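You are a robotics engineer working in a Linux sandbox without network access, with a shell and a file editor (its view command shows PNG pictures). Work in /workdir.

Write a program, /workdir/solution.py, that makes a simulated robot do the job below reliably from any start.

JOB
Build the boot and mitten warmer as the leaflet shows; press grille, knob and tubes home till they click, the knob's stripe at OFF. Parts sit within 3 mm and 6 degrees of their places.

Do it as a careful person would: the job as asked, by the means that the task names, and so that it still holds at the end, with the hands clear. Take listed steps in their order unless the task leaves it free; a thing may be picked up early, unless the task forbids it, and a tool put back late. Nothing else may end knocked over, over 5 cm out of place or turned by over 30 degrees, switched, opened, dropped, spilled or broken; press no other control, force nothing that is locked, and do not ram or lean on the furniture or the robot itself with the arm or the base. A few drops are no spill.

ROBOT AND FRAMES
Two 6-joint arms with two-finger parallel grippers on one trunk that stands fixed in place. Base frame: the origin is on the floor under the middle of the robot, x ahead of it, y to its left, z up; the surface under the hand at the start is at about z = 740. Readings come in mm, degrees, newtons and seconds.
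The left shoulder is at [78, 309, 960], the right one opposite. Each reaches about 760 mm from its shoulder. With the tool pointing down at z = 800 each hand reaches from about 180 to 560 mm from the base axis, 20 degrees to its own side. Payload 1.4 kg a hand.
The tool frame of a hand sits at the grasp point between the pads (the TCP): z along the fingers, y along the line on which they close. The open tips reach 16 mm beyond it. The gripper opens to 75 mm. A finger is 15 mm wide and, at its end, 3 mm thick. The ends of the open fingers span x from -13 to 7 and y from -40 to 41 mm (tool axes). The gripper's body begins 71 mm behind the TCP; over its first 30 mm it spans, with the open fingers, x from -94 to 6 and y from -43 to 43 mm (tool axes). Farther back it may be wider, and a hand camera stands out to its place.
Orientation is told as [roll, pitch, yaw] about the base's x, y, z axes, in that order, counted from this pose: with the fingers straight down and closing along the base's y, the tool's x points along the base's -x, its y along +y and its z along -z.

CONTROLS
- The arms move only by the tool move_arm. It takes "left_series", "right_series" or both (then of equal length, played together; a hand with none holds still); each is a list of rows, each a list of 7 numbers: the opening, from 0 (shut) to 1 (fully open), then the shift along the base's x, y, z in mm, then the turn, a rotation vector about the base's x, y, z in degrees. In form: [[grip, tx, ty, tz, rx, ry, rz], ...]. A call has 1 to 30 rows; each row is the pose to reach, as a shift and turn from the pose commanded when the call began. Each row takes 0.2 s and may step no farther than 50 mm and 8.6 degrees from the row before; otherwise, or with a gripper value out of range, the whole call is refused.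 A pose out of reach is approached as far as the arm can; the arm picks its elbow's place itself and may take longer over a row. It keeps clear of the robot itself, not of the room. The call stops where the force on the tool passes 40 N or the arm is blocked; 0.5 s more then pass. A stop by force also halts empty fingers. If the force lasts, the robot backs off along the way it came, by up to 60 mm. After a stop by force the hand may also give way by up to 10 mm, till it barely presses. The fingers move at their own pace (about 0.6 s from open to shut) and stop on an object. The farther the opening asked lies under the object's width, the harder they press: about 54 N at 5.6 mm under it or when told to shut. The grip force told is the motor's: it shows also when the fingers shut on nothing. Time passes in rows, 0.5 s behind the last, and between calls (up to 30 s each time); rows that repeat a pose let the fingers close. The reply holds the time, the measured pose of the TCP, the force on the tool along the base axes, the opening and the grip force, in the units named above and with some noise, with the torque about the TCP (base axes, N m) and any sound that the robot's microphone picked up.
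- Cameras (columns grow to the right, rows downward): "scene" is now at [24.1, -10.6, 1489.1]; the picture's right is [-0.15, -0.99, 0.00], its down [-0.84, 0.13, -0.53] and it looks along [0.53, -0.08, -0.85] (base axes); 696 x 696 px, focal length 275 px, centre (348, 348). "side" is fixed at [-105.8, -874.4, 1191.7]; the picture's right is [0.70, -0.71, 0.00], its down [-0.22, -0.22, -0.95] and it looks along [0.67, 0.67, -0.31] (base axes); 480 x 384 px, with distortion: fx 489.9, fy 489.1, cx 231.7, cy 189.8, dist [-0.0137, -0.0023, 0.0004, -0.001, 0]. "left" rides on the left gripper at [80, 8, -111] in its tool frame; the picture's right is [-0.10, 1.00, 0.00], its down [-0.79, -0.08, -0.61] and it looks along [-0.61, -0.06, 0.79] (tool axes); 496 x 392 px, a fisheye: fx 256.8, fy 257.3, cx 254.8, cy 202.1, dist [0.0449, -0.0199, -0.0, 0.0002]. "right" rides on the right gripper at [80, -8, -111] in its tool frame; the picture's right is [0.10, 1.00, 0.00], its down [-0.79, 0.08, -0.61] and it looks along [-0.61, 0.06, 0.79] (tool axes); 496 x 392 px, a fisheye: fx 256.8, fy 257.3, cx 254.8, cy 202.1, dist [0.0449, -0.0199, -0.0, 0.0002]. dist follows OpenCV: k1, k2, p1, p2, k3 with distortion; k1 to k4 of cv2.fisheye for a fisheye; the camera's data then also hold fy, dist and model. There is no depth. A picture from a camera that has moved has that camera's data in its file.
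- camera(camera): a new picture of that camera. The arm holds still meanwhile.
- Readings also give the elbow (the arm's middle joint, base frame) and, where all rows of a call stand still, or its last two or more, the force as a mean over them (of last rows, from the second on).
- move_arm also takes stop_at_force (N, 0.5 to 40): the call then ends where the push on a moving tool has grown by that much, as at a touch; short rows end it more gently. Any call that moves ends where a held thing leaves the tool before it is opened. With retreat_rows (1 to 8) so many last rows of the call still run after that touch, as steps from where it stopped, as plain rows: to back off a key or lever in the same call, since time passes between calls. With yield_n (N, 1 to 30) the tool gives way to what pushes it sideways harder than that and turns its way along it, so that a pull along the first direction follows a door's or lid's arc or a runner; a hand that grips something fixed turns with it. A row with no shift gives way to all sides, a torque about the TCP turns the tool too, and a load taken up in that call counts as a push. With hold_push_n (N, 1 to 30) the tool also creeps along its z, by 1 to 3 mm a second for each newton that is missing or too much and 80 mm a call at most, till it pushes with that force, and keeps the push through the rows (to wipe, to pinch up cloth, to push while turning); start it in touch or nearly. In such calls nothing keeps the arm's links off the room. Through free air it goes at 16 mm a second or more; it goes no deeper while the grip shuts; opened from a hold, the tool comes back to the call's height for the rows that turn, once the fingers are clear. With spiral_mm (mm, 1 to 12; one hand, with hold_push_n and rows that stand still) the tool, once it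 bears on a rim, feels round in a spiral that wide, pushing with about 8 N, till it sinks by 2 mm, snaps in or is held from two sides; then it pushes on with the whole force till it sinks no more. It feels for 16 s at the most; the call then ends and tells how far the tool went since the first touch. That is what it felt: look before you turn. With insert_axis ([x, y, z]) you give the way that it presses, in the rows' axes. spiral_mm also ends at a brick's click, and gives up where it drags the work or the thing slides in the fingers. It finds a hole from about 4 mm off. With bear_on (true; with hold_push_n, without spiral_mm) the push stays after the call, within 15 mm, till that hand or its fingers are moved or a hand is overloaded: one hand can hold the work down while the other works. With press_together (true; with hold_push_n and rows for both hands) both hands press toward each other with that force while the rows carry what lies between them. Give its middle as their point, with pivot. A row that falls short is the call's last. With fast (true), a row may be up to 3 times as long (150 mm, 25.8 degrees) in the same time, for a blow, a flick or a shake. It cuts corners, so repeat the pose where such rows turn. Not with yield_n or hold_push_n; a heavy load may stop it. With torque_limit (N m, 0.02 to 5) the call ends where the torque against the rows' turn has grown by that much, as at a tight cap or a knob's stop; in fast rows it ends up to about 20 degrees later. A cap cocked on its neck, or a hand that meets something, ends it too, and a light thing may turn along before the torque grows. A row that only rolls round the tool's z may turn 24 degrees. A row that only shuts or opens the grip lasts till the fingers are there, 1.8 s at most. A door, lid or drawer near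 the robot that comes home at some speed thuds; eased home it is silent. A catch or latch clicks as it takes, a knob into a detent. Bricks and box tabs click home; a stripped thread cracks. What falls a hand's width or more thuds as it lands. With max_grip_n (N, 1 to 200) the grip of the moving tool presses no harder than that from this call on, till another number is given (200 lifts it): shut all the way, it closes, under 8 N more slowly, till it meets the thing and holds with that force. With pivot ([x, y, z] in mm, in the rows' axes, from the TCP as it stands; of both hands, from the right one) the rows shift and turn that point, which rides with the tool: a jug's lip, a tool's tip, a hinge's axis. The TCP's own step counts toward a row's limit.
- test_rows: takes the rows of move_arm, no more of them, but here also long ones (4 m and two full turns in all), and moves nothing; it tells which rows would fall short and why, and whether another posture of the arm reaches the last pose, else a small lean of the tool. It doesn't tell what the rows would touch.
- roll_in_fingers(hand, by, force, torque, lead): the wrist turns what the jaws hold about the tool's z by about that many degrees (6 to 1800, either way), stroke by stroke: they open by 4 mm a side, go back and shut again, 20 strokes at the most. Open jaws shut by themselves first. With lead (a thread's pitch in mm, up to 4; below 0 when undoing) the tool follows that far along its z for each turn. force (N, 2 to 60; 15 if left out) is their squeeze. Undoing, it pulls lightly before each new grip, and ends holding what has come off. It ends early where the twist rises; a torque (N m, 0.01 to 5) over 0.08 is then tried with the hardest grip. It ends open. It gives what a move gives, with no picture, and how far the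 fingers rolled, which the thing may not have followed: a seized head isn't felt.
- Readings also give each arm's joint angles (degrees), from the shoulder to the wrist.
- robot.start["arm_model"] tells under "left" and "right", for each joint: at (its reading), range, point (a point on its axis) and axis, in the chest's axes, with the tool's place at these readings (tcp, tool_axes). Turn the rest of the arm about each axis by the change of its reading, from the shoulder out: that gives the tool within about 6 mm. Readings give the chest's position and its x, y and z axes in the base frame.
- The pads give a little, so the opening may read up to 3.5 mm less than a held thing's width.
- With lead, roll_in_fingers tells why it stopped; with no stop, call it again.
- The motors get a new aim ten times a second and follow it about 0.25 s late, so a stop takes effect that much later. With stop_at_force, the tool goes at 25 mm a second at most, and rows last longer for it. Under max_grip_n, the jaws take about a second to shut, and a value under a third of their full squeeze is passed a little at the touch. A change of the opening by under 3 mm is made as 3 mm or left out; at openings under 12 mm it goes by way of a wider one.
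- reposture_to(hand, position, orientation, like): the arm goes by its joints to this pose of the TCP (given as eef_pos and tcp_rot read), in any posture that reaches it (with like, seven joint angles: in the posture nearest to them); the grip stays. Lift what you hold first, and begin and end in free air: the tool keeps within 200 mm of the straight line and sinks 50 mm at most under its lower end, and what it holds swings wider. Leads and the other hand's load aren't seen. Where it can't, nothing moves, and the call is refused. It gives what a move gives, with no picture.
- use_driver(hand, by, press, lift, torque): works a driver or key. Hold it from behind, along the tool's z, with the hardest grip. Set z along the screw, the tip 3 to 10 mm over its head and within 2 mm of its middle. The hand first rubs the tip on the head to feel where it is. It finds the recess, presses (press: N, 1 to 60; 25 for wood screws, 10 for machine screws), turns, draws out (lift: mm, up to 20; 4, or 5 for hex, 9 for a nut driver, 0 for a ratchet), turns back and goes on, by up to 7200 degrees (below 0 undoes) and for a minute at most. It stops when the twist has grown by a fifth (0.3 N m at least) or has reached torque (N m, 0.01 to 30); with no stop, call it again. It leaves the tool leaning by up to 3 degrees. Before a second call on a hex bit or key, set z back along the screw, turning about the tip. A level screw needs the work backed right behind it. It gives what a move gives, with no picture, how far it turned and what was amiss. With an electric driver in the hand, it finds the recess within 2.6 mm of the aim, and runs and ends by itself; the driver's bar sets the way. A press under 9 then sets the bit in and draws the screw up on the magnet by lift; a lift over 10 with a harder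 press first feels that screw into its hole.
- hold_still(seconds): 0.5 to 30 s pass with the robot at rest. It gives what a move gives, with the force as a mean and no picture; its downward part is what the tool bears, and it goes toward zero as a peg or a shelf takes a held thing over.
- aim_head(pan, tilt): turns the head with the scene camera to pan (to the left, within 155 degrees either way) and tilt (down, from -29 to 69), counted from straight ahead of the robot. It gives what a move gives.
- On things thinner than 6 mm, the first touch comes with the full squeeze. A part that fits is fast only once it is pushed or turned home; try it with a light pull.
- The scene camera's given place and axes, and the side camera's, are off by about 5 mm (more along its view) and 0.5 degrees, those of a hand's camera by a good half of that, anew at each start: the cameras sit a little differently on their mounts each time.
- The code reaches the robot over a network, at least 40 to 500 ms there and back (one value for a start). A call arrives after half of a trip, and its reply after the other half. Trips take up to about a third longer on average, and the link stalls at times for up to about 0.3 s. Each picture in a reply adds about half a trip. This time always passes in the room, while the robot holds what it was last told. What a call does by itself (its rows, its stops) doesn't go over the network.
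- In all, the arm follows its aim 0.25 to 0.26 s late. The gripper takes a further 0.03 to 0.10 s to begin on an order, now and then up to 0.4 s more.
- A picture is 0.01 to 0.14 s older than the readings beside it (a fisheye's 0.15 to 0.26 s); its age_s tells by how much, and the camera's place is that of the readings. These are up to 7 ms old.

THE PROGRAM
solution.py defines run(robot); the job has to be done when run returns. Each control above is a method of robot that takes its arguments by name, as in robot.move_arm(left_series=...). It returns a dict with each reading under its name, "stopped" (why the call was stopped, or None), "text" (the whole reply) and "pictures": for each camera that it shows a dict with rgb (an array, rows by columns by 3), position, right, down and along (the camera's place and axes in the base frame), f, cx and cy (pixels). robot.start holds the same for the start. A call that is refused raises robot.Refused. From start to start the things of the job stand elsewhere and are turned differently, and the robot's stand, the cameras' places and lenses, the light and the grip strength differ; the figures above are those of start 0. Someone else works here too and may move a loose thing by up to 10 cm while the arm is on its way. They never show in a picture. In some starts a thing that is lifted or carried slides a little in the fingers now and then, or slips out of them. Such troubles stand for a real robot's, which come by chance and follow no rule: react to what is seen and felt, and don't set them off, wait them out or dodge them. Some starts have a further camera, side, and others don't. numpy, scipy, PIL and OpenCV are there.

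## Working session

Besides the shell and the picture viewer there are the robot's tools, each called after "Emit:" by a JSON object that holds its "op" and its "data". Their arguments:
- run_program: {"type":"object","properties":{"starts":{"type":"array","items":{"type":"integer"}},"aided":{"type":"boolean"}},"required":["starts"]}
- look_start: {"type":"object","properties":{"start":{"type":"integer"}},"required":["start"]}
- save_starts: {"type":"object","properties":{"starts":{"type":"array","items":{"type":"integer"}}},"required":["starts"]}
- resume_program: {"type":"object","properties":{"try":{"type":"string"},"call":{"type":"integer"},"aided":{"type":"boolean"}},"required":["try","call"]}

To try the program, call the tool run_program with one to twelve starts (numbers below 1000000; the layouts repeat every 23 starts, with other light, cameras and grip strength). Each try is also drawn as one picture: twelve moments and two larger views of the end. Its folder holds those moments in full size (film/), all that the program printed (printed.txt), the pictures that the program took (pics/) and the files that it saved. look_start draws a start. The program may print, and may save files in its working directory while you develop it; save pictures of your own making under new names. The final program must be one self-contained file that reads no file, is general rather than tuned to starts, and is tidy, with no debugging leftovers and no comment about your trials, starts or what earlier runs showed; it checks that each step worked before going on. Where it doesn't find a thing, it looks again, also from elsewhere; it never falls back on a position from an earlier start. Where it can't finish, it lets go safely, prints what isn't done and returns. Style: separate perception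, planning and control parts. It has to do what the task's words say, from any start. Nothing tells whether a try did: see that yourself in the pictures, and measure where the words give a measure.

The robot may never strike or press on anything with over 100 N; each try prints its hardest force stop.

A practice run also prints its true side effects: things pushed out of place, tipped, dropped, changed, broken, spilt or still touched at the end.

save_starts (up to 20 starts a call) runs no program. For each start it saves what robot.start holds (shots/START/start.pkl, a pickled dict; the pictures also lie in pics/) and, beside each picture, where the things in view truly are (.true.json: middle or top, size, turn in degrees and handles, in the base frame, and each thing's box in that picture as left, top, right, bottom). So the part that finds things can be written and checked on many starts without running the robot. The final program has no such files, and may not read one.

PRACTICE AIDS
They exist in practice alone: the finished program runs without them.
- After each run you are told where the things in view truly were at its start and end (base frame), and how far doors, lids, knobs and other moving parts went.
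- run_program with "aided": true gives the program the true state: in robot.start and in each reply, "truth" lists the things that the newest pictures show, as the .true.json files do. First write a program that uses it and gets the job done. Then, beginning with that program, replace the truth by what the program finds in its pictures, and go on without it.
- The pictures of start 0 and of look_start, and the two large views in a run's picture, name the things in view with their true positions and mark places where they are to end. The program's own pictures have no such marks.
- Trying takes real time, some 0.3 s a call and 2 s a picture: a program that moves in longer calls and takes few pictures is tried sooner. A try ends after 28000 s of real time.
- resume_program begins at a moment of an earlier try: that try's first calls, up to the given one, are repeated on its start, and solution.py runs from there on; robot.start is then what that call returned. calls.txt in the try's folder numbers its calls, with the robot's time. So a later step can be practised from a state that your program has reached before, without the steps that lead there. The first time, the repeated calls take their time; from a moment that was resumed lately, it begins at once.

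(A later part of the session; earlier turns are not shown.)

```bash
cd /workdir && ls && wc -l src/*.py && ls runs | tail -8 && sed -n 1,400p runs/020_start16/log.txt | cut -c1-200 | tail -120
```

```text
build.py
cal.pkl
cal2.pkl
cases
dev
montage.py
old
pics
runs
shots
solution.py
src
start0
t1.py
t10.py
t11.py
t12.py
t2.py
t3.py
t4.py
t5.py
t6.py
t7.py
t8.py
t9.py
view
   206 src/a_geometry.py
   157 src/b_robot.py
   364 src/c_kit.py
   121 src/d_calibration.py
   363 src/e_vision.py
   339 src/f_perception.py
   412 src/g_planning.py
   212 src/h_control.py
   481 src/i_job.py
  2655 total
018_start25
018_start32
018_start34
018_start39
019_start13
019_start4
020_start1
020_start16
[216   482]   find: knob False  
[216   482] Setback: no knob is to be seen.
[216   482] clear_hands 
[216   482] supply ======== knob (real 583s, 72 pics)
[216   482]  survey 
[218   487]   look: scene base True sup 0.98 vis 0.91 moved 0.1mm 0.0d surprise 0.3 
[218   487]   find: knob False  
[218   487]   find: knob False  
[218   487]  survey: lost: ['knob'] 
[218   487]  look_among 
[220   492]   look: right base True sup 0.96 vis 0.37 moved 1.5mm 0.1d surprise 4.7 
[220   492]   find: knob False  
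[220   492]   find: knob False  
[220   492]  look_among 
[223   501]   look: left base True sup 1.00 vis 0.30 moved 0.7mm 0.1d surprise 1.9 
[223   501]   find: knob False  
[223   501]   find: knob False  
[223   501]  look_among 
[226   508]   look: right base False  
[226   508]   find: knob False  
[226   508]   find: knob False  
[226   508]  look_among 
[228   511]   look: right base True sup 0.93 vis 0.70 moved 1.5mm 0.4d surprise 2.8 
[228   511]   find: knob False  
[228   511]   find: knob False  
[228   511]  look_among 
[230   514]   look: right base False  
[230   514]   find: knob False  
[230   514]   find: knob False  
[230   514]  look_among 
[233   522]   look: left base True sup 1.00 vis 0.48 moved 0.5mm 0.1d surprise 1.0 
[233   522]   find: knob False  
[233   522]   find: knob False  
[233   522]  look_among 
[235   525]   look: left base False  
[235   525]   find: knob False  
[235   525]   find: knob False  
[235   525]  look_among 
[238   532]   look: right base True sup 0.97 vis 0.37 moved 1.2mm 0.1d surprise 1.3 
[238   532]   find: knob False  
[238   532]   find: knob False  
[238   532]  look_among 
[241   541]   look: left base True sup 0.99 vis 0.38 moved 0.4mm 0.1d surprise 1.0 
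[241   541]   find: knob False  
[241   541]   find: knob False  
[241   541]  look_among 
[244   550]   look: right base True sup 0.96 vis 0.39 moved 0.2mm 0.1d surprise 0.6 
[244   550]   find: knob False  
[244   550]   find: knob False  
[244   550]  look_among 
[247   559]   look: left base True sup 1.00 vis 0.29 moved 1.2mm 0.2d surprise 2.5 
[247   559]   find: knob False  
[247   559]   find: knob False  
[247   559]  look_among 
[249   560]   look: left base True sup 1.00 vis 0.29 moved 0.8mm 0.2d surprise 3.8 
[249   560]   find: knob False  
[249   560]   find: knob False  
[249   560] Setback: no knob is to be seen.
[249   560] clear_hands 
[249   560] supply ======== knob (real 669s, 85 pics)
[249   560]  survey 
[251   565]   look: scene base True sup 0.98 vis 0.91 moved 0.2mm 0.0d surprise 0.2 
[251   565]   find: knob False  
[251   565]   find: knob False  
[251   565]  survey: lost: ['knob'] 
[251   565]  look_among 
[253   570]   look: right base True sup 0.96 vis 0.36 moved 0.9mm 0.1d surprise 1.3 
[253   570]   find: knob False  
[253   570]   find: knob False  
[253   570]  look_among 
[256   579]   look: left base True sup 1.00 vis 0.31 moved 0.8mm 0.2d surprise 4.0 
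[256   579]   find: knob False  
[256   579]   find: knob False  
[256   579]  look_among 
[259   586]   look: right base False  
[259   586]   find: knob False  
[259   586]   find: knob False  
[259   586]  look_among 
[261   589]   look: right base True sup 0.93 vis 0.71 moved 1.2mm 0.3d surprise 2.3 
[261   589]   find: knob False  
[261   589]   find: knob False  
[261   589]  look_among 
[263   594]   look: right base False  
[263   594]   find: knob False  
[263   594]   find: knob False  
[263   594]  look_among 
[266   601]   look: left base True sup 1.00 vis 0.31 moved 1.6mm 0.2d surprise 8.9 
[266   601]   find: knob False  
[266   601]   find: knob False  
[266   601]  look_among 
[268   604]   look: left base False  
[268   604]   find: knob False  
[268   604]   find: knob False  
[268   604]  look_among 
[270   607]   look: left base True sup 1.00 vis 0.29 moved 2.6mm 0.3d surprise 4.6 
[270   607]   find: knob False  
[270   607]   find: knob False  
[270   607]  look_among 
[272   608]   look: left base True sup 1.00 vis 0.30 moved 0.5mm 0.1d surprise 2.0 
[272   608]   find: knob False  
[272   608]   find: knob False  
[272   608]  look_among 
[274   610]   look: left base True sup 1.00 vis 0.46 moved 1.3mm 0.1d surprise 2.2 
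[274   610]   find: knob False  
[274   610]   find: knob False  
[274   610]  look_among 
[277   619]   look: right base True sup 0.97 vis 0.38 moved 2.5mm 0.2d surprise 3.2 
[277   619]   find: knob False  
[277   619]   find: knob False  
[277   619]  look_among 
[280   628]   look: left base True sup 1.00 vis 0.38 moved 0.5mm 0.1d surprise 0.9 
[280   628]   find: knob False  
[280   628]   find: knob False  
[280   628] Setback: no knob is to be seen.
[280   628] clear_hands 
[280   628] supply ======== knob (real 740s, 98 pics)
[280   628]  survey 
[282   632]   look: scene base True sup 0.96 vis 0.93 moved 1.3mm 0.1d surprise 4.4 
[282   632]   find: knob False  
[282   632]   find: knob False  
```

```bash
cd /workdir && cat src/i_job.py
```

```text
# ======================================================================================
# The job
# ======================================================================================

class Setback(Exception):
    """A step did not work, and can be tried again."""


@dataclass
class Hold:
    """A part in a hand; the grasps are the tool's pose in the part's frame."""
    arm: Arm
    part: Thing
    grasp: np.ndarray           # as last seen
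    taken: np.ndarray           # as the fingers closed, or since the part slid


def squared_up(grasp):
    """A grasp as it is once the pads have centred the part and turned it parallel to them."""
    pose = inverse(grasp)
    pose = aligned(pose, pose[:3, 2] * [1, 0, 1])
    pose[1, 3] = 0
    return inverse(pose)


def side_of(pose):
    return "left" if origin(pose)[1] > 0 else "right"


class Builder:
    PATIENCE = 10               # setbacks in a row after which the job is given up
    SURE_ODDS = 8.0
    AIMS = ((0, 0), (0, 0), (4, 0), (-4, 0), (0, 3.5), (0, -3.5), (8, 0), (-8, 0))

    def __init__(self, robot):
        self.robot = robot
        self.steps = leaflet_steps()
        self.world = World(self.steps)
        self.calibration = Calibration()
        self.arms = {side: Arm(robot, side, self.calibration) for side in MIRROR}
        self.eyes = Perception(robot, self.arms, self.world, self.calibration)
        self.grasp_planner = GraspPlanner(self.world, self.calibration)
        self.path_planner = PathPlanner(self.world, self.calibration)
        self.hold = None
        self.calibrated = set()
        self.setbacks = 0           # since the last progress
        self.looked_from = []       # postures from which a part could not be made out

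    # ---- getting about ----

    def travel(self, arm, goal, opening=None):
        """Takes an arm to a posture, the other one being out of the way."""
        if goal is not PARKED:
            self.park(self.arms[OTHER[arm.side]])
        load = (self.hold.part, self.hold.grasp) if self.hold and self.hold.arm is arm else None
        way = self.path_planner.route(arm.side, arm.q, goal, max(opening or 0, arm.width), load)
        if way is None:
            raise Setback("no free way for the arm")
        arm.follow(*way, opening)

    def park(self, arm):
        if np.abs(arm.q - PARKED).max() > 5 * DEG:
            self.travel(arm, PARKED)

    def calibrate(self, arm):
        """Looks at the base from the postures in which an arm is least well known."""
        side = arm.side
        postures = self.path_planner.viewpoints(side, origin(self.world.base.pose), (250, 330), 55)

        def doubt(q):
            covariance = self.calibration.uncertainty(partial(self.calibration.tool, side, q, 0))
            return np.trace(covariance[:3, :3]) + 200 ** 2 * np.trace(covariance[3:, 3:])

        postures = list(postures[::len(postures) // 60 + 1])
        postures.sort(key=lambda q, middle=np.median(postures, 0): -self.path_planner.travel_of(q, middle))
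        good_looks = 0
        for _ in range(min(9, len(postures))):
            self.travel(arm, postures.pop(), FULL_OPENING)
            good_looks += self.eyes.look(side).shows_base
            if good_looks == 5:
                break
            if good_looks:
                postures.sort(key=doubt)
        if good_looks < 2:
            raise Setback("the hand's camera does not find the base")
        self.calibrated.add(side)

    def ready_arm(self, side):
        if side not in self.calibrated:
            self.calibrate(self.arms[side])
        return self.arms[side]

    # ---- finding things ----

    def survey(self, fallen=False):
        """Looks over the table with the head's camera, the arms being out of the way."""
        for arm in self.arms.values():
            self.park(arm)
        for pan in (None, 0, 30, -30):
            if pan is not None:
                self.robot.aim_head(pan=pan, tilt=55)
            view = self.eyes.look("scene")
            if view.shows_base:
                self.eyes.find_table(view)
                self.eyes.take_stock(view, fallen)
                return view
        raise Setback("the base is not to be seen")

    def locate(self, kind):
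        """The loose parts of a kind; if all are lost, the hands' cameras search the table."""
        def found():
            return [part for part in self.world.loose(kind) if part.pose is not None]

        if not found():
            view = self.survey(fallen=True)
            spots = self.world.spots(WORK_AREA.clip(None, [840, 760]), 25, 10) + (TABLE_HEIGHT + 15) * UP
            solids = self.world.solids()
            spots = spots[clearance(spots[:, None], 0, solids) > 5]
            wanted = 1 + 8.0 * ~view.sees(spots, solids)
            for part in self.world.loose(kind):
                if part.last_place is not None:
                    wanted += 20 * (np.linalg.norm((spots - part.last_place)[:, :2], axis=1) < 110)
            for _ in range(12):
                if found():
                    break
                wanted *= 1 - 0.9 * self.look_among(spots, wanted)
        if not found():
            raise Setback(f"no {kind.name} is to be seen")
        return found()

    def look_among(self, spots, wanted):
        """Takes stock from over the most wanted of some spots; tells which ones that has covered."""
        near = np.linalg.norm(spots[:, None] - spots, axis=-1) < 110
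        k = (near @ wanted).argmax()
        arm = self.ready_arm(side_of(shift(spots[k])))
        posture = self.path_planner.viewpoint(arm.side, Thing(BOOT, shift(spots[k])), arm.q)
        if posture is None:
            return near[k]
        self.travel(arm, posture, FULL_OPENING)
        view = self.eyes.look(arm.side)
        self.eyes.take_stock(view, fallen=True)
        covered = view.sees(spots, self.world.solids()) & (np.linalg.norm(spots - view.eye, axis=1) < 400)
        return covered | (np.linalg.norm(spots - spots[k], axis=1) < 60)

    def look_at(self, arm, thing, near, unlike=()):
        """A view of a thing from well above it."""
        posture = self.path_planner.viewpoint(arm.side, thing, near, unlike)
        if posture is None:
            raise Setback("no place to look from")
        self.travel(arm, posture, FULL_OPENING)
        return self.eyes.look(arm.side)

    def study(self, part, move):
        """Measures a loose part from above, with the hand that is to take it; tells which."""
        arm = self.ready_arm(move.side if move else side_of(part.pose))
        near = arm.joints_for(move.start @ move.grasp) if move else arm.q
        for _ in range(3):
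            view = self.look_at(arm, part, near, self.looked_from)
            if self.eyes.study(view, part):
                if part.shape in TUBES and part.foot_odds < self.SURE_ODDS:
                    self.find_foot(arm, part, view)
                return arm.side
            if part.pose is None:
                break
            self.looked_from.append(arm.q)
        part.lose()
        raise Setback(f"the {part.shape.name} is not where it was")

    def find_foot(self, arm, tube, view):
        """Looks at a tube from close by until it is clear which end is its foot."""
        tube.weigh_ends(0.5 * foot_evidence(view, tube.shape, tube.pose))
        postures = []
        while tube.foot_odds < self.SURE_ODDS and len(postures) < 4:
            postures.append(self.path_planner.side_view(arm.side, tube, arm.q, postures))
            if postures[-1] is None:
                return
            self.travel(arm, postures[-1], FULL_OPENING)
            view = self.eyes.look(arm.side)
            if not self.eyes.study(view, tube):
                raise Setback(f"the {tube.shape.name} is not where it was")
            tube.weigh_ends(foot_evidence(view, tube.shape, tube.pose))

    # ---- taking a part and letting it go ----

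    def reach_for(self, move):
        """Brings the open fingers round a part, after a last look, and shuts them."""
        arm, part = self.arms[move.side], move.part
        part.pose = move.start
        planned = move.start @ move.grasp
        opening = self.grasp_planner.widest_opening(arm.side, part, planned, move.opening)
        self.travel(arm, arm.joints_for(risen(planned, LOOK_RISE)), opening)
        arm.hover(risen(planned, LOOK_RISE), 1)
        measure = self.eyes.measure_seated if part.seat else self.eyes.measure
        if measure(self.eyes.look(arm.side), part) is False:
            raise Setback(f"the {part.shape.name} is not as expected")
        tool = part.pose @ move.grasp
        if (np.abs(difference(planned, tool)) > np.repeat([9, 9 * DEG], 3)).any():
            raise Setback(f"the {part.shape.name} lies otherwise than planned")
        arm.steer([(risen(tool, 20), 0, 3), (tool, 0, 6), (tool, 0, 4)])
        miss = np.linalg.norm(origin(arm.tool() @ shift(PINCH)) - origin(tool @ shift(PINCH)))
        if miss > 5:
            raise Setback("something is in the fingers' way")
        if miss > 1.8:
            arm.bias = arm.bias + 0.6 * (arm.joints_for(tool) - arm.q)
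            arm.steer([(tool, 0, 6)])
        self.grip(arm, part, move.sure)

    def grip(self, arm, part, sure=True):
        grasp = inverse(part.pose) @ arm.tool()
        arm.set_opening(0)
        if not -4 < arm.width - part.shape.width < (3 if sure else 35):
            part.doubt = None
            raise Setback(f"the fingers did not close on the {part.shape.name}")
        if arm.width < part.shape.width + 1:
            grasp = squared_up(grasp)
        self.hold, part.held = Hold(arm, part, grasp, grasp), True

    def check_hold(self):
        """Notes where the held part is, or that it has slipped out."""
        hold = self.hold
        hold.part.pose = hold.arm.tool() @ inverse(hold.grasp)
        if hold.arm.width < 0.5 * hold.part.shape.width:
            self.hold = None
            hold.part.lose()
            raise Setback(f"the {hold.part.shape.name} slipped out of the fingers")

    def look_at_hold(self):
        """Measures how the part sits in the fingers; returns the view."""
        hold = self.hold
        self.check_hold()
        view = self.eyes.look(hold.arm.side)
        grasp = self.eyes.measure_held(view, hold.part, hold.arm.tool(), hold.taken)
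        if grasp is not None:
            hold.grasp = grasp
            if (np.abs(difference(inverse(hold.taken), inverse(grasp))) > np.repeat([4, 4 * DEG], 3)).any():
                hold.taken = grasp
        self.check_hold()
        return view

    def let_go(self, pose, seat=None):
        """Opens the fingers on a part that rests at a pose, and takes the hand up and away."""
        arm, part = self.hold.arm, self.hold.part
        clicked = part.clicked
        opening = self.grasp_planner.widest_opening(arm.side, part, arm.tool(), arm.width + 9)
        arm.set_opening(opening)
        self.hold = None
        part.rest_at(pose, seat)
        part.clicked = clicked
        arm.rise(LOOK_RISE)

    def place_among(self, stops):
        """The best pose at one of some stops for the held part, as it now sits in the fingers."""
        hold = self.hold
        pose = self.grasp_planner.place_for(hold.arm.side, hold.part, hold.grasp, stops)
        if pose is None:
            raise Setback(f"the {hold.part.shape.name} cannot be placed as it is held")
        return pose

    def put_down(self, stops):
        """Puts the held part on the table at one of some stops."""
        hold, arm, goal = self.hold, self.hold.arm, self.place_among(stops)
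        self.travel(arm, arm.joints_for(shift(0, 0, 20) @ goal @ hold.grasp))
        self.look_at_hold()
        tool = goal @ hold.grasp
        arm.hover(shift(0, 0, 10) @ tool)
        arm.steer([(tool, 0, 5), (tool, 1.5, 4)])
        arm.relax()
        self.check_hold()
        self.let_go(shift(*(origin(hold.part.pose) - origin(goal))[:2], 0) @ goal)

    # ---- fitting a part ----

    def fit(self, seat):
        """Feels the held part into a seat, presses it home if it is to click, and lets it go."""
        hold, arm = self.hold, self.hold.arm
        goal = self.place_among([Stop(self.world.goal(seat), seat)])
        insertion = Insertion(arm, hold.grasp, goal, seat)
        self.travel(arm, arm.joints_for(insertion.tool_at((0, 0), SEAT_RISE + 3)))
        arm.hover(insertion.tool_at((0, 0), SEAT_RISE), 1)
        arm.listen()
        for aim in self.AIMS:
            self.calibration.doubt_base(0.7, 0.2)
            self.check_carrier(self.look_at_hold(), seat)
            goal = spun_like(self.world.goal(seat), goal) if seat.kind is not KNOB else self.world.goal(seat)
            insertion = Insertion(arm, hold.grasp, goal, seat)
            across = insertion.at_mouth[:3, 1]
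            if insertion.seek(aim[0] * np.cross(across, UP) + aim[1] * across):
                break
            insertion.withdraw()
        else:
            raise Setback(f"the {seat.kind.name} does not go in")
        self.check_hold()
        if insertion.offset()[2] < -seat.depth - insertion.tolerance:
            self.doubt_carrier(seat)
            raise Setback(f"the {seat.kind.name} finds nothing to rest on")
        hold.part.pose, hold.part.seat = goal, seat
        if seat.clicks:
            self.press_home(insertion)
        else:
            arm.relax()
            if "pop" in arm.listen():
                self.doubt_carrier(seat)
        self.let_go(goal, seat)
        self.calibration.doubt_base(1, 0.3)
        self.confirm(arm, hold.part)

    def doubt_carrier(self, seat):
        """Has the tube that carries a seat, if there is one, looked at and pressed again."""
        carrier = self.world.part_in(seat.on)
        if carrier:
            carrier.clicked = False

    def check_carrier(self, view, seat):
        carrier = self.world.part_in(seat.on)
        if carrier and "pop" in self.hold.arm.listen():
            self.doubt_carrier(seat)
            raise Setback("a tube has come loose")
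        if carrier and self.eyes.measure_seated(view, carrier) is False:
            carrier.pose = spun_like(self.world.goal(carrier.seat), carrier.pose)

    def press_home(self, insertion):
        """Presses the held part; if it does not click, lets it right itself and presses again."""
        arm, part = self.hold.arm, self.hold.part
        part.clicked = insertion.press()
        if not part.clicked:
            arm.relax()
            arm.set_opening(arm.width + 7)
            self.hold, part.held = None, False
            self.grip(arm, part)
            insertion = Insertion(arm, inverse(part.pose) @ arm.tool(), part.pose, part.seat)
            part.clicked = insertion.press() or insertion.resists_pull()

    def press_anew(self, part):
        """Takes a new hold on a part that is in its seat but has not clicked, and presses it.

        A tube that does not click even so may be upside down, and is taken out again.
        """
        move = self.grasp_planner.pressing_move(part)
        if move is None:
            raise Setback(f"the {part.shape.name} cannot be reached")
        arm = self.ready_arm(move.side)
        self.grasp_planner.failures.append(move.start @ move.grasp)
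        self.confirm(arm, part, self.look_at(arm, part, arm.joints_for(move.start @ move.grasp)))
        self.reach_for(move)
        part.pose = spun_like(self.world.goal(part.seat), part.pose)
        insertion = Insertion(arm, self.hold.grasp, part.pose, part.seat)
        insertion.steer((0, 0), [(insertion.offset()[2], 2, 6)])
        self.press_home(insertion)
        self.let_go(part.pose, part.seat)
        self.calibration.doubt_base(1, 0.3)
        if not part.clicked:
            move = part.shape in TUBES and self.grasp_planner.next_move([part], [])
            if move and not self.world.riders(part):
                self.carry(move)
                part.weigh_ends(-part.foot_odds - 3)
            raise Setback(f"the {part.shape.name} does not click")

    def confirm(self, arm, part, view=None):
        """Makes sure that a part is in its seat, looking from elsewhere if it seems not to be."""
        postures = []
        seen = self.eyes.measure_seated(view or self.eyes.look(arm.side), part)
        while seen is False and len(postures) < 2:
            postures.append(arm.q)
            seen = self.eyes.measure_seated(self.look_at(arm, part, arm.q, postures), part)
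        if seen is False:
            for lost in self.world.riders(part) + [part]:
                lost.lose()
            raise Setback(f"the {part.shape.name} is not in its place")

    # ---- the order of things ----

    def supply(self, seats):
        """Makes one move that brings a part nearer to one of some seats."""
        planner, parts = self.grasp_planner, self.locate(seats[0].kind)
        move = planner.next_move(parts, seats)
        part = move.part if move else parts[self.setbacks % len(parts)]
        for _ in range(2):
            side = self.study(part, move)
            move = planner.next_move([part], seats) or planner.clearing_move(part)
            if move is None:
                raise Setback(f"the {part.shape.name} cannot be reached")
            if move.side == side and move.part is part:
                break
            part = move.part
        self.carry(move)

    def carry(self, move):
        """Takes a part, and fits it or puts it down; the planner will shun what fails."""
        arm, part, failures = self.ready_arm(move.side), move.part, self.grasp_planner.failures
        failures.append(move.start @ move.grasp)
        self.reach_for(move)
        part.seat = None
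        arm.rise(LOOK_RISE + 10, UP)
        self.look_at_hold()
        failures[-1] = move.goal @ move.grasp
        if move.seat:
            self.fit(move.seat)
        else:
            self.put_down([Stop(move.goal)])
        failures.pop()

    def next_task(self):
        """The first thing that the leaflet asks and that is not done; None if there is none."""
        for step in self.steps:
            for part in map(self.world.part_in, step):
                if part and part.seat.clicks and not part.clicked:
                    return partial(self.press_anew, part)
            seats = [seat for seat in step if not self.world.part_in(seat)]
            if seats:
                return partial(self.supply, seats)
        return None

    def undone(self):
        seats = [(seat, self.world.part_in(seat)) for step in self.steps for seat in step]
        return [seat.kind.name for seat, part in seats if not part or seat.clicks and not part.clicked]

    def inspect(self):
        """Looks the finished warmer over."""
        arm = self.ready_arm(side_of(self.world.base.pose))
        view = self.look_at(arm, self.world.base, arm.q)
        for part in self.world.parts:
            self.confirm(arm, part, view)

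    def clear_hands(self):
        """After a setback: puts down what is held, and takes the hands up from the things."""
        if self.hold:
            with suppress(Setback):
                self.check_hold()
        if self.hold and self.hold.part.seat:
            self.hold.arm.relax()
            self.let_go(self.hold.part.pose, self.hold.part.seat)
        for arm in self.arms.values():
            held = self.hold and self.hold.arm is arm
            if not held and arm.opening == 0:
                arm.set_opening(min(arm.width + 15, FULL_OPENING))
            if self.path_planner.arm_gaps(arm.side, arm.q[None], arm.width, None)[0] < 20 or held:
                arm.rise(LOOK_RISE)
        if self.hold:
            self.look_at_hold()
            self.put_down(self.grasp_planner.relay_stops(self.hold.part))

    def build(self):
        """Works through the leaflet until all is done, or until setbacks keep coming."""
        fewest_left, troubled = len(self.undone()), False
        while self.setbacks < self.PATIENCE:
            try:
                if troubled:
                    self.clear_hands()
                troubled = False
                if self.world.base.pose is None:
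                    self.survey()
                task = self.next_task()
                if task is None:
                    self.inspect()
                    return
                task()
            except (Setback, Blocked, self.robot.Refused) as trouble:
                print(f"Setback: {trouble}.")
                self.setbacks, troubled = self.setbacks + 1, True
            if len(self.undone()) < fewest_left:
                self.setbacks, fewest_left = 0, len(self.undone())
                self.grasp_planner.failures.clear()
                self.looked_from.clear()

    def finish(self):
        """Leaves the hands empty and clear of the table."""
        for action in (self.clear_hands, *(partial(self.park, arm) for arm in self.arms.values())):
            with suppress(Setback, Blocked, self.robot.Refused):
                action()


def run(robot):
    builder = Builder(robot)
    try:
        builder.build()
    finally:
        builder.finish()
        undone = builder.undone()
        print(f"Not done: {', '.join(undone)}." if undone else "The warmer is built.")
```

```bash
cd /workdir && cat src/a_geometry.py src/b_robot.py
```

```text
"""Builds the boot and mitten warmer with a two-armed robot.

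Parts of this file: geometry, the models of robot and kit, calibration, perception,
planning, control, and the job itself.  Lengths are in mm, angles in radians unless a
name says degrees, and a pose is a 4 x 4 matrix.
"""
import itertools
from contextlib import suppress
from dataclasses import dataclass
from functools import cache, cached_property, partial

import cv2
import numpy as np
from scipy.spatial.transform import Rotation

# ======================================================================================
# Geometry
# ======================================================================================

UP = np.array([0.0, 0.0, 1.0])
DEG = np.pi / 180


def unit(v):
    v = np.asarray(v, float)
    return v / (np.linalg.norm(v, axis=-1, keepdims=True) + 1e-12)


def turn(axis, angle):
    """Poses that turn about coordinate axis 0, 1 or 2; the angle may be an array."""
    angle = np.asarray(angle, float)
    i, j = (axis + 1) % 3, (axis + 2) % 3
    T = np.zeros(angle.shape + (4, 4))
    T[..., axis, axis] = T[..., 3, 3] = 1
    T[..., i, i] = T[..., j, j] = np.cos(angle)
    T[..., j, i] = np.sin(angle)
    T[..., i, j] = -np.sin(angle)
    return T


def shift(x, y=None, z=None):
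    """Poses that shift by a vector, or by three (arrays of) coordinates."""
    v = np.asarray(x, float) if y is None else np.stack(np.broadcast_arrays(x, y, z), -1)
    T = np.zeros(v.shape[:-1] + (4, 4)) + np.eye(4)
    T[..., :3, 3] = v
    return T


def twist(x):
    """Poses from six numbers: a shift and a rotation vector."""
    x = np.asarray(x, float)
    T = shift(x[..., :3])
    turns = Rotation.from_rotvec(x[..., 3:].reshape(-1, 3)).as_matrix()
    T[..., :3, :3] = turns.reshape(x.shape[:-1] + (3, 3))
    return T


def untwist(T):
    turns = Rotation.from_matrix(T[..., :3, :3].reshape(-1, 3, 3)).as_rotvec()
    return np.concatenate([T[..., :3, 3], turns.reshape(T.shape[:-2] + (3,))], -1)


def inverse(T):
    out = np.zeros_like(T)
    out[..., :3, :3] = np.swapaxes(T[..., :3, :3], -1, -2)
    out[..., :3, 3] = -(out[..., :3, :3] @ T[..., :3, 3:])[..., 0]
    out[..., 3, 3] = 1
    return out


def apply(T, points):
    """Points (..., M, 3) moved by poses (..., 4, 4)."""
    return np.asarray(points, float) @ np.swapaxes(T[..., :3, :3], -1, -2) + T[..., None, :3, 3]


def origin(T):
    return T[..., :3, 3]


def heading_of(T):
    return np.arctan2(T[..., 1, 0], T[..., 0, 0])


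def lean_of(T):
    """The angle between a pose's z axis and the vertical."""
    return np.arccos(np.clip(T[..., 2, 2], -1, 1))


def wrap(angle):
    return (angle + np.pi) % (2 * np.pi) - np.pi


def difference(A, B):
    """The shift and the turn, both in the outer axes, that lead from pose A to pose B."""
    d = untwist(B @ inverse(A))
    d[..., :3] = origin(B) - origin(A)
    return d


def displaced(T, d):
    """Pose T shifted and turned about its own origin, in the outer axes."""
    out = twist(d) @ T
    out[..., :3, 3] = origin(T) + np.asarray(d)[..., :3]
    return out


def between(A, B, shares):
    return displaced(A, np.asarray(shares, float)[:, None] * difference(A, B))


def aligned(T, axis):
    """Pose T turned by the least about its origin so that its z points along an axis."""
    swing = np.cross(T[:3, 2], unit(axis))
    angle = np.arctan2(np.linalg.norm(swing), T[:3, 2] @ unit(axis))
    about = unit(swing) if np.linalg.norm(swing) > 1e-6 else T[:3, 0]
    return displaced(T, np.r_[0, 0, 0, about * angle])


def spun_like(T, model):
    """Pose T turned about its own z until it differs least from another pose."""
    return shift(origin(T) - origin(model)) @ aligned(model, T[:3, 2])


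def variances(mm, degrees):
    """The covariance of a pose from deviations of its shift and turn (one or three each)."""
    return np.diag(np.r_[np.ones(3) * mm, np.ones(3) * DEG * degrees] ** 2)


def carried_over(covariance, frame, point):
    """A covariance given about a frame's origin and in its axes, about a point in outer axes."""
    lever = np.cross(np.eye(3), point - origin(frame)).T
    A = np.block([[np.eye(3), lever], [np.zeros((3, 3)), np.eye(3)]])
    A = A @ np.kron(np.eye(2), frame[:3, :3])
    return A @ covariance @ A.T


def grid(*values):
    """All combinations of the values, as one flat array for each argument."""
    return [g.ravel() for g in np.meshgrid(*values, indexing="ij")]


def spokes(count):
    """Unit vectors, evenly spaced round the z axis."""
    return turn(2, np.arange(count) * 2 * np.pi / count)[:, :3, 0]


@dataclass
class Solid:
    """A box (three half sizes) or a cylinder along z (radius and half length)."""
    pose: np.ndarray
    half: tuple

    def distance(self, points):
        local = np.abs((points - origin(self.pose)) @ self.pose[:3, :3])
        if len(self.half) == 2:
            local = np.stack([np.hypot(local[..., 0], local[..., 1]), local[..., 2]], -1)
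        beyond = local - self.half
        return np.linalg.norm(np.maximum(beyond, 0), axis=-1) + np.minimum(beyond.max(-1), 0)

    def hides(self, eye, points, margin):
        """Which points the solid, grown by a margin, hides from an eye."""
        start = (eye - origin(self.pose)) @ self.pose[:3, :3]
        way = (points - eye) @ self.pose[:3, :3] + 1e-9
        half = np.array(self.half) + margin
        flat = slice(0, 3) if len(half) == 3 else slice(2, 3)
        limit = half if len(half) == 3 else half[1]
        middle, span = -start[flat] / way[:, flat], limit / np.abs(way[:, flat])
        enters, leaves = (middle - span).max(1), (middle + span).min(1)
        if len(half) == 2:
            square = (way[:, :2] ** 2).sum(1)
            middle = -(way[:, :2] @ start[:2]) / square
            depth = middle ** 2 - (start[:2] @ start[:2] - half[0] ** 2) / square
            span = np.sign(depth) * np.sqrt(np.abs(depth))
            enters, leaves = np.maximum(enters, middle - span), np.minimum(leaves, middle + span)
        return np.maximum(enters, 0) < np.minimum(leaves, 1)

    def corners(self):
        """Points whose hull is the solid."""
        if len(self.half) == 2:
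            local = np.concatenate([self.half[0] * spokes(20) + self.half[1] * end * UP
                                    for end in (-1, 1)])
        else:
            local = np.stack(grid([-1, 1], [-1, 1], [-1, 1]), -1) * self.half
        return apply(self.pose, local)

    @cached_property
    def bounds(self):
        corners = self.corners()
        return corners.min(0), corners.max(0)


def clearance(centres, radii, solids, enough=30.0):
    """The least gap between each set of balls (..., M, 3) and the solids, up to `enough`."""
    radii = np.broadcast_to(radii, centres.shape[:-1]).ravel()
    points = centres.reshape(-1, 3)
    gaps = np.full(len(points), enough)
    lowest = points[:, 2] - radii - enough
    for solid in solids:
        low, high = solid.bounds
        near = np.flatnonzero(lowest < high[2])
        for k in (0, 1):
            reach = radii[near] + enough + (high[k] - low[k]) / 2
            near = near[np.abs(points[near, k] - (high[k] + low[k]) / 2) < reach]
        if len(near):
            gaps[near] = np.minimum(gaps[near], solid.distance(points[near]) - radii[near])
    return gaps.reshape(centres.shape[:-1]).min(-1)


# ======================================================================================
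# Model of the robot
# ======================================================================================

MIRROR = {"left": -1.0, "right": 1.0}
OTHER = {"left": "right", "right": "left"}
JOINT_LOW = np.array([-100, -60, 20, -88, 2, -118]) * DEG
JOINT_HIGH = np.array([110, 118, 175, 88, 178, 118]) * DEG
STIFFNESS = np.array([80, 80, 80, 10, 10, 10]) * 1000.0      # N mm per radian
FLEX = np.array([6, 7, 6, 5, 4, 4]) / 100       # of the links, as a share of the motors' give
SHOULDER_OFFSET, UPPER_ARM, WRIST_LINK = 20.0, 264.0, 74.0
FOREARM = np.array([-60.0, 0.0, 245.0])
WRIST_TO_TOOL = np.array([44.0, 0.0, 166.3])
LINK_MASSES = ((1.3, (0, 0, 132)), (1.0, (-30, 0, 122)), (0.45, (0, 0, 37)), (0.37, (0, 0, 0)),
               (0.73, (15, 0, 82)))                          # kg, and where it is centred
FULL_OPENING = 75.0
POINTING_DOWN = turn(1, np.pi)
PINCH = np.array([0.0, 0.0, 8.0])           # the spot of the pads that is set on a part
TRUNK = [Solid(shift(0, 0, 1200), (60, 330)), Solid(shift(50, 0, 875), (120, 425, 22))]


def shoulder(side):
    return np.array([60.0, -300.0 * MIRROR[side], 960.0])


def link_frames(side, q):
    """The frames of the six joints and of the tool, for joint angles (..., 6)."""
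    s = MIRROR[side]
    frames = [shift(shoulder(side)) @ turn(2, s * q[..., 0])]
    for j, link in ((1, [SHOULDER_OFFSET, 0, 0]), (2, [0, 0, UPPER_ARM]), (3, FOREARM)):
        frames.append(frames[-1] @ shift(link) @ turn(1, q[..., j]))
    frames.append(frames[-1] @ shift(0, 0, WRIST_LINK) @ turn(0, s * (q[..., 4] - np.pi / 2)))
    frames.append(frames[-1] @ turn(2, s * q[..., 5]))
    frames.append(frames[-1] @ shift(WRIST_TO_TOOL))
    return frames


def forward(side, q):
    return link_frames(side, q)[-1]


def solve_joints(side, T):
    """Joint angles for tool poses; out of reach, the elbow's lies under its limit."""
    s = MIRROR[side]
    wrist = origin(T) - T[..., :3, :3] @ WRIST_TO_TOOL - shoulder(side)
    azimuth = np.arctan2(wrist[..., 1], wrist[..., 0])
    M = turn(2, -azimuth) @ T
    pitch = np.arctan2(M[..., 0, 2], M[..., 2, 2]) % (2 * np.pi)
    u = np.hypot(wrist[..., 0], wrist[..., 1]) - SHOULDER_OFFSET - WRIST_LINK * np.sin(pitch)
    v = wrist[..., 2] - WRIST_LINK * np.cos(pitch)
    fore = np.linalg.norm(FOREARM)
    cosine = (u * u + v * v - UPPER_ARM ** 2 - fore ** 2) / (2 * UPPER_ARM * fore)
    bend = np.arccos(np.clip(cosine, -1, 1))
    lift = np.arctan2(u, v) - np.arctan2(fore * np.sin(bend), UPPER_ARM + fore * np.cos(bend))
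    elbow = bend + np.arctan2(-FOREARM[0], FOREARM[2])
    return np.stack([s * azimuth, lift, elbow, pitch - lift - elbow,
                     np.pi / 2 + s * np.arcsin(np.clip(-M[..., 1, 2], -1, 1)),
                     s * np.arctan2(M[..., 1, 0], M[..., 1, 1])], -1)


def joint_margin(q):
    """How many degrees the joints are from their limits; a nearly straight elbow counts less."""
    room = np.minimum(q - JOINT_LOW, JOINT_HIGH - q) / DEG
    room[..., 2] = np.minimum(room[..., 2], ((q[..., 2] - JOINT_LOW[2]) / DEG - 2) / 2)
    return room.min(-1)


def joint_axes(side, frames):
    s = MIRROR[side]
    return [sign * frames[j][..., :3, axis]
            for j, (axis, sign) in enumerate(((2, s), (1, 1), (1, 1), (1, 1), (0, s), (2, s)))]


def joint_torques(side, q, force, point):
    """The joint torques (N mm) with which the hand exerts a force at a point."""
    frames = link_frames(side, q)
    return np.array([axis @ np.cross(point - origin(frames[j]), force)
                     for j, axis in enumerate(joint_axes(side, frames))])


def gravity_torques(side, q):
    """Roughly the torques (N m) that the arm's own weight puts on its joints."""
    frames = link_frames(side, q)
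    axes = joint_axes(side, frames)
    torques, weight, moment = np.zeros(q.shape), 0, 0
    for j, (mass, centre) in reversed(list(enumerate(LINK_MASSES, 1))):
        weight += 9.81 * mass
        moment = moment + 9.81 * mass * apply(frames[j], [centre])[..., 0, :]
        lever = (moment - weight * origin(frames[j])) / 1000
        torques[..., j] = axes[j][..., 1] * lever[..., 0] - axes[j][..., 0] * lever[..., 1]
    return torques


def tool_pose(heading, tilt):
    """The tool at the origin, its fingers leaning from straight down towards a heading."""
    return turn(2, heading) @ turn(1, -np.asarray(tilt, float)) @ POINTING_DOWN


def finger_thickness(z):
    return np.interp(z, [-50, 16], [25, 3])


def finger_balls():
    """Balls (x, y, z, radius) that fill a finger, y counted outwards from its pad."""
    balls = []
    for z in (14.5, 11, 6, 0, -7, -15, -24, -35, -48, -61):
        r = min(finger_thickness(z) / 2, 12)
        back = np.interp(z, [-58, -36, 8, 16], [-94, -50, -14, -7])
        count = int(np.ceil((7 - back - 2 * r) / max(1.6 * r, 5))) + 1
        balls += [(x, r, z, r) for x in np.linspace(back + r, 7 - r, count)]
    return np.array(balls)


FINGER_BALLS = finger_balls()


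def nominal_camera(side):
    """The hand camera's pose in the tool frame as designed."""
    s = -MIRROR[side]
    axes = np.array([[-0.0973 * s, 0.9953, 0], [-0.787, -0.0766 * s, -0.612],
                     [-0.6095, -0.0595 * s, 0.7905]]).T
    T = shift(80, 8 * s, -111.5)
    T[:3, :3] = Rotation.from_matrix(axes).as_matrix()
    return T


def hand_balls(side, opening):
    """Centres, in the tool frame, and radii of balls that fill the hand and its camera.

    With several openings, there is a set of centres for each.
    """
    fingers = np.r_[FINGER_BALLS, FINGER_BALLS * [1, -1, 1, 1]]
    body = [(x, y, -80, 13) for x in (-83, -57, -31, -5) for y in (-32, -11, 11, 32)]
    body += [(-44, 0, z, 32) for z in (-105, -130, -155)] + [(-84, 0, -100, 20)]
    body += [(x, -8 * MIRROR[side], -119, 9) for x in (-4, 12, 28, 44, 60)]
    camera = apply(nominal_camera(side), np.stack(grid([-6, 6], [-6, 6], [-14, -2]), -1))
    balls = np.r_[fingers, body, np.c_[camera, np.full(8, 7.5)]]
    apart = np.zeros((len(balls), 3))
    apart[:len(fingers), 1] = np.sign(fingers[:, 1]) / 2
    return balls[:, :3] + np.multiply.outer(opening, apart), balls[:, 3]


LINK_BALLS = (
    (1, [(0, 0, z, 42) for z in (90, 150, 210)] + [(0, 0, 264, 58)]),
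    (2, [(-55, 0, z, 40) for z in (10, 60, 110, 160, 205)] + [(-60, 0, 245, 45)]),
    (3, [(-62, 0, 74, 40), (-35, 0, 55, 38), (0, 0, 35, 38), (0, 0, 74, 42)]),
)


def link_balls(side, q):
    """Centres and radii of balls that fill the arm between shoulder and hand."""
    frames = link_frames(side, q)
    centres = [apply(frames[j], np.array(balls)[:, :3]) for j, balls in LINK_BALLS]
    radii = np.array([ball[3] for _, balls in LINK_BALLS for ball in balls], float)
    return np.concatenate(centres, -2), radii
```

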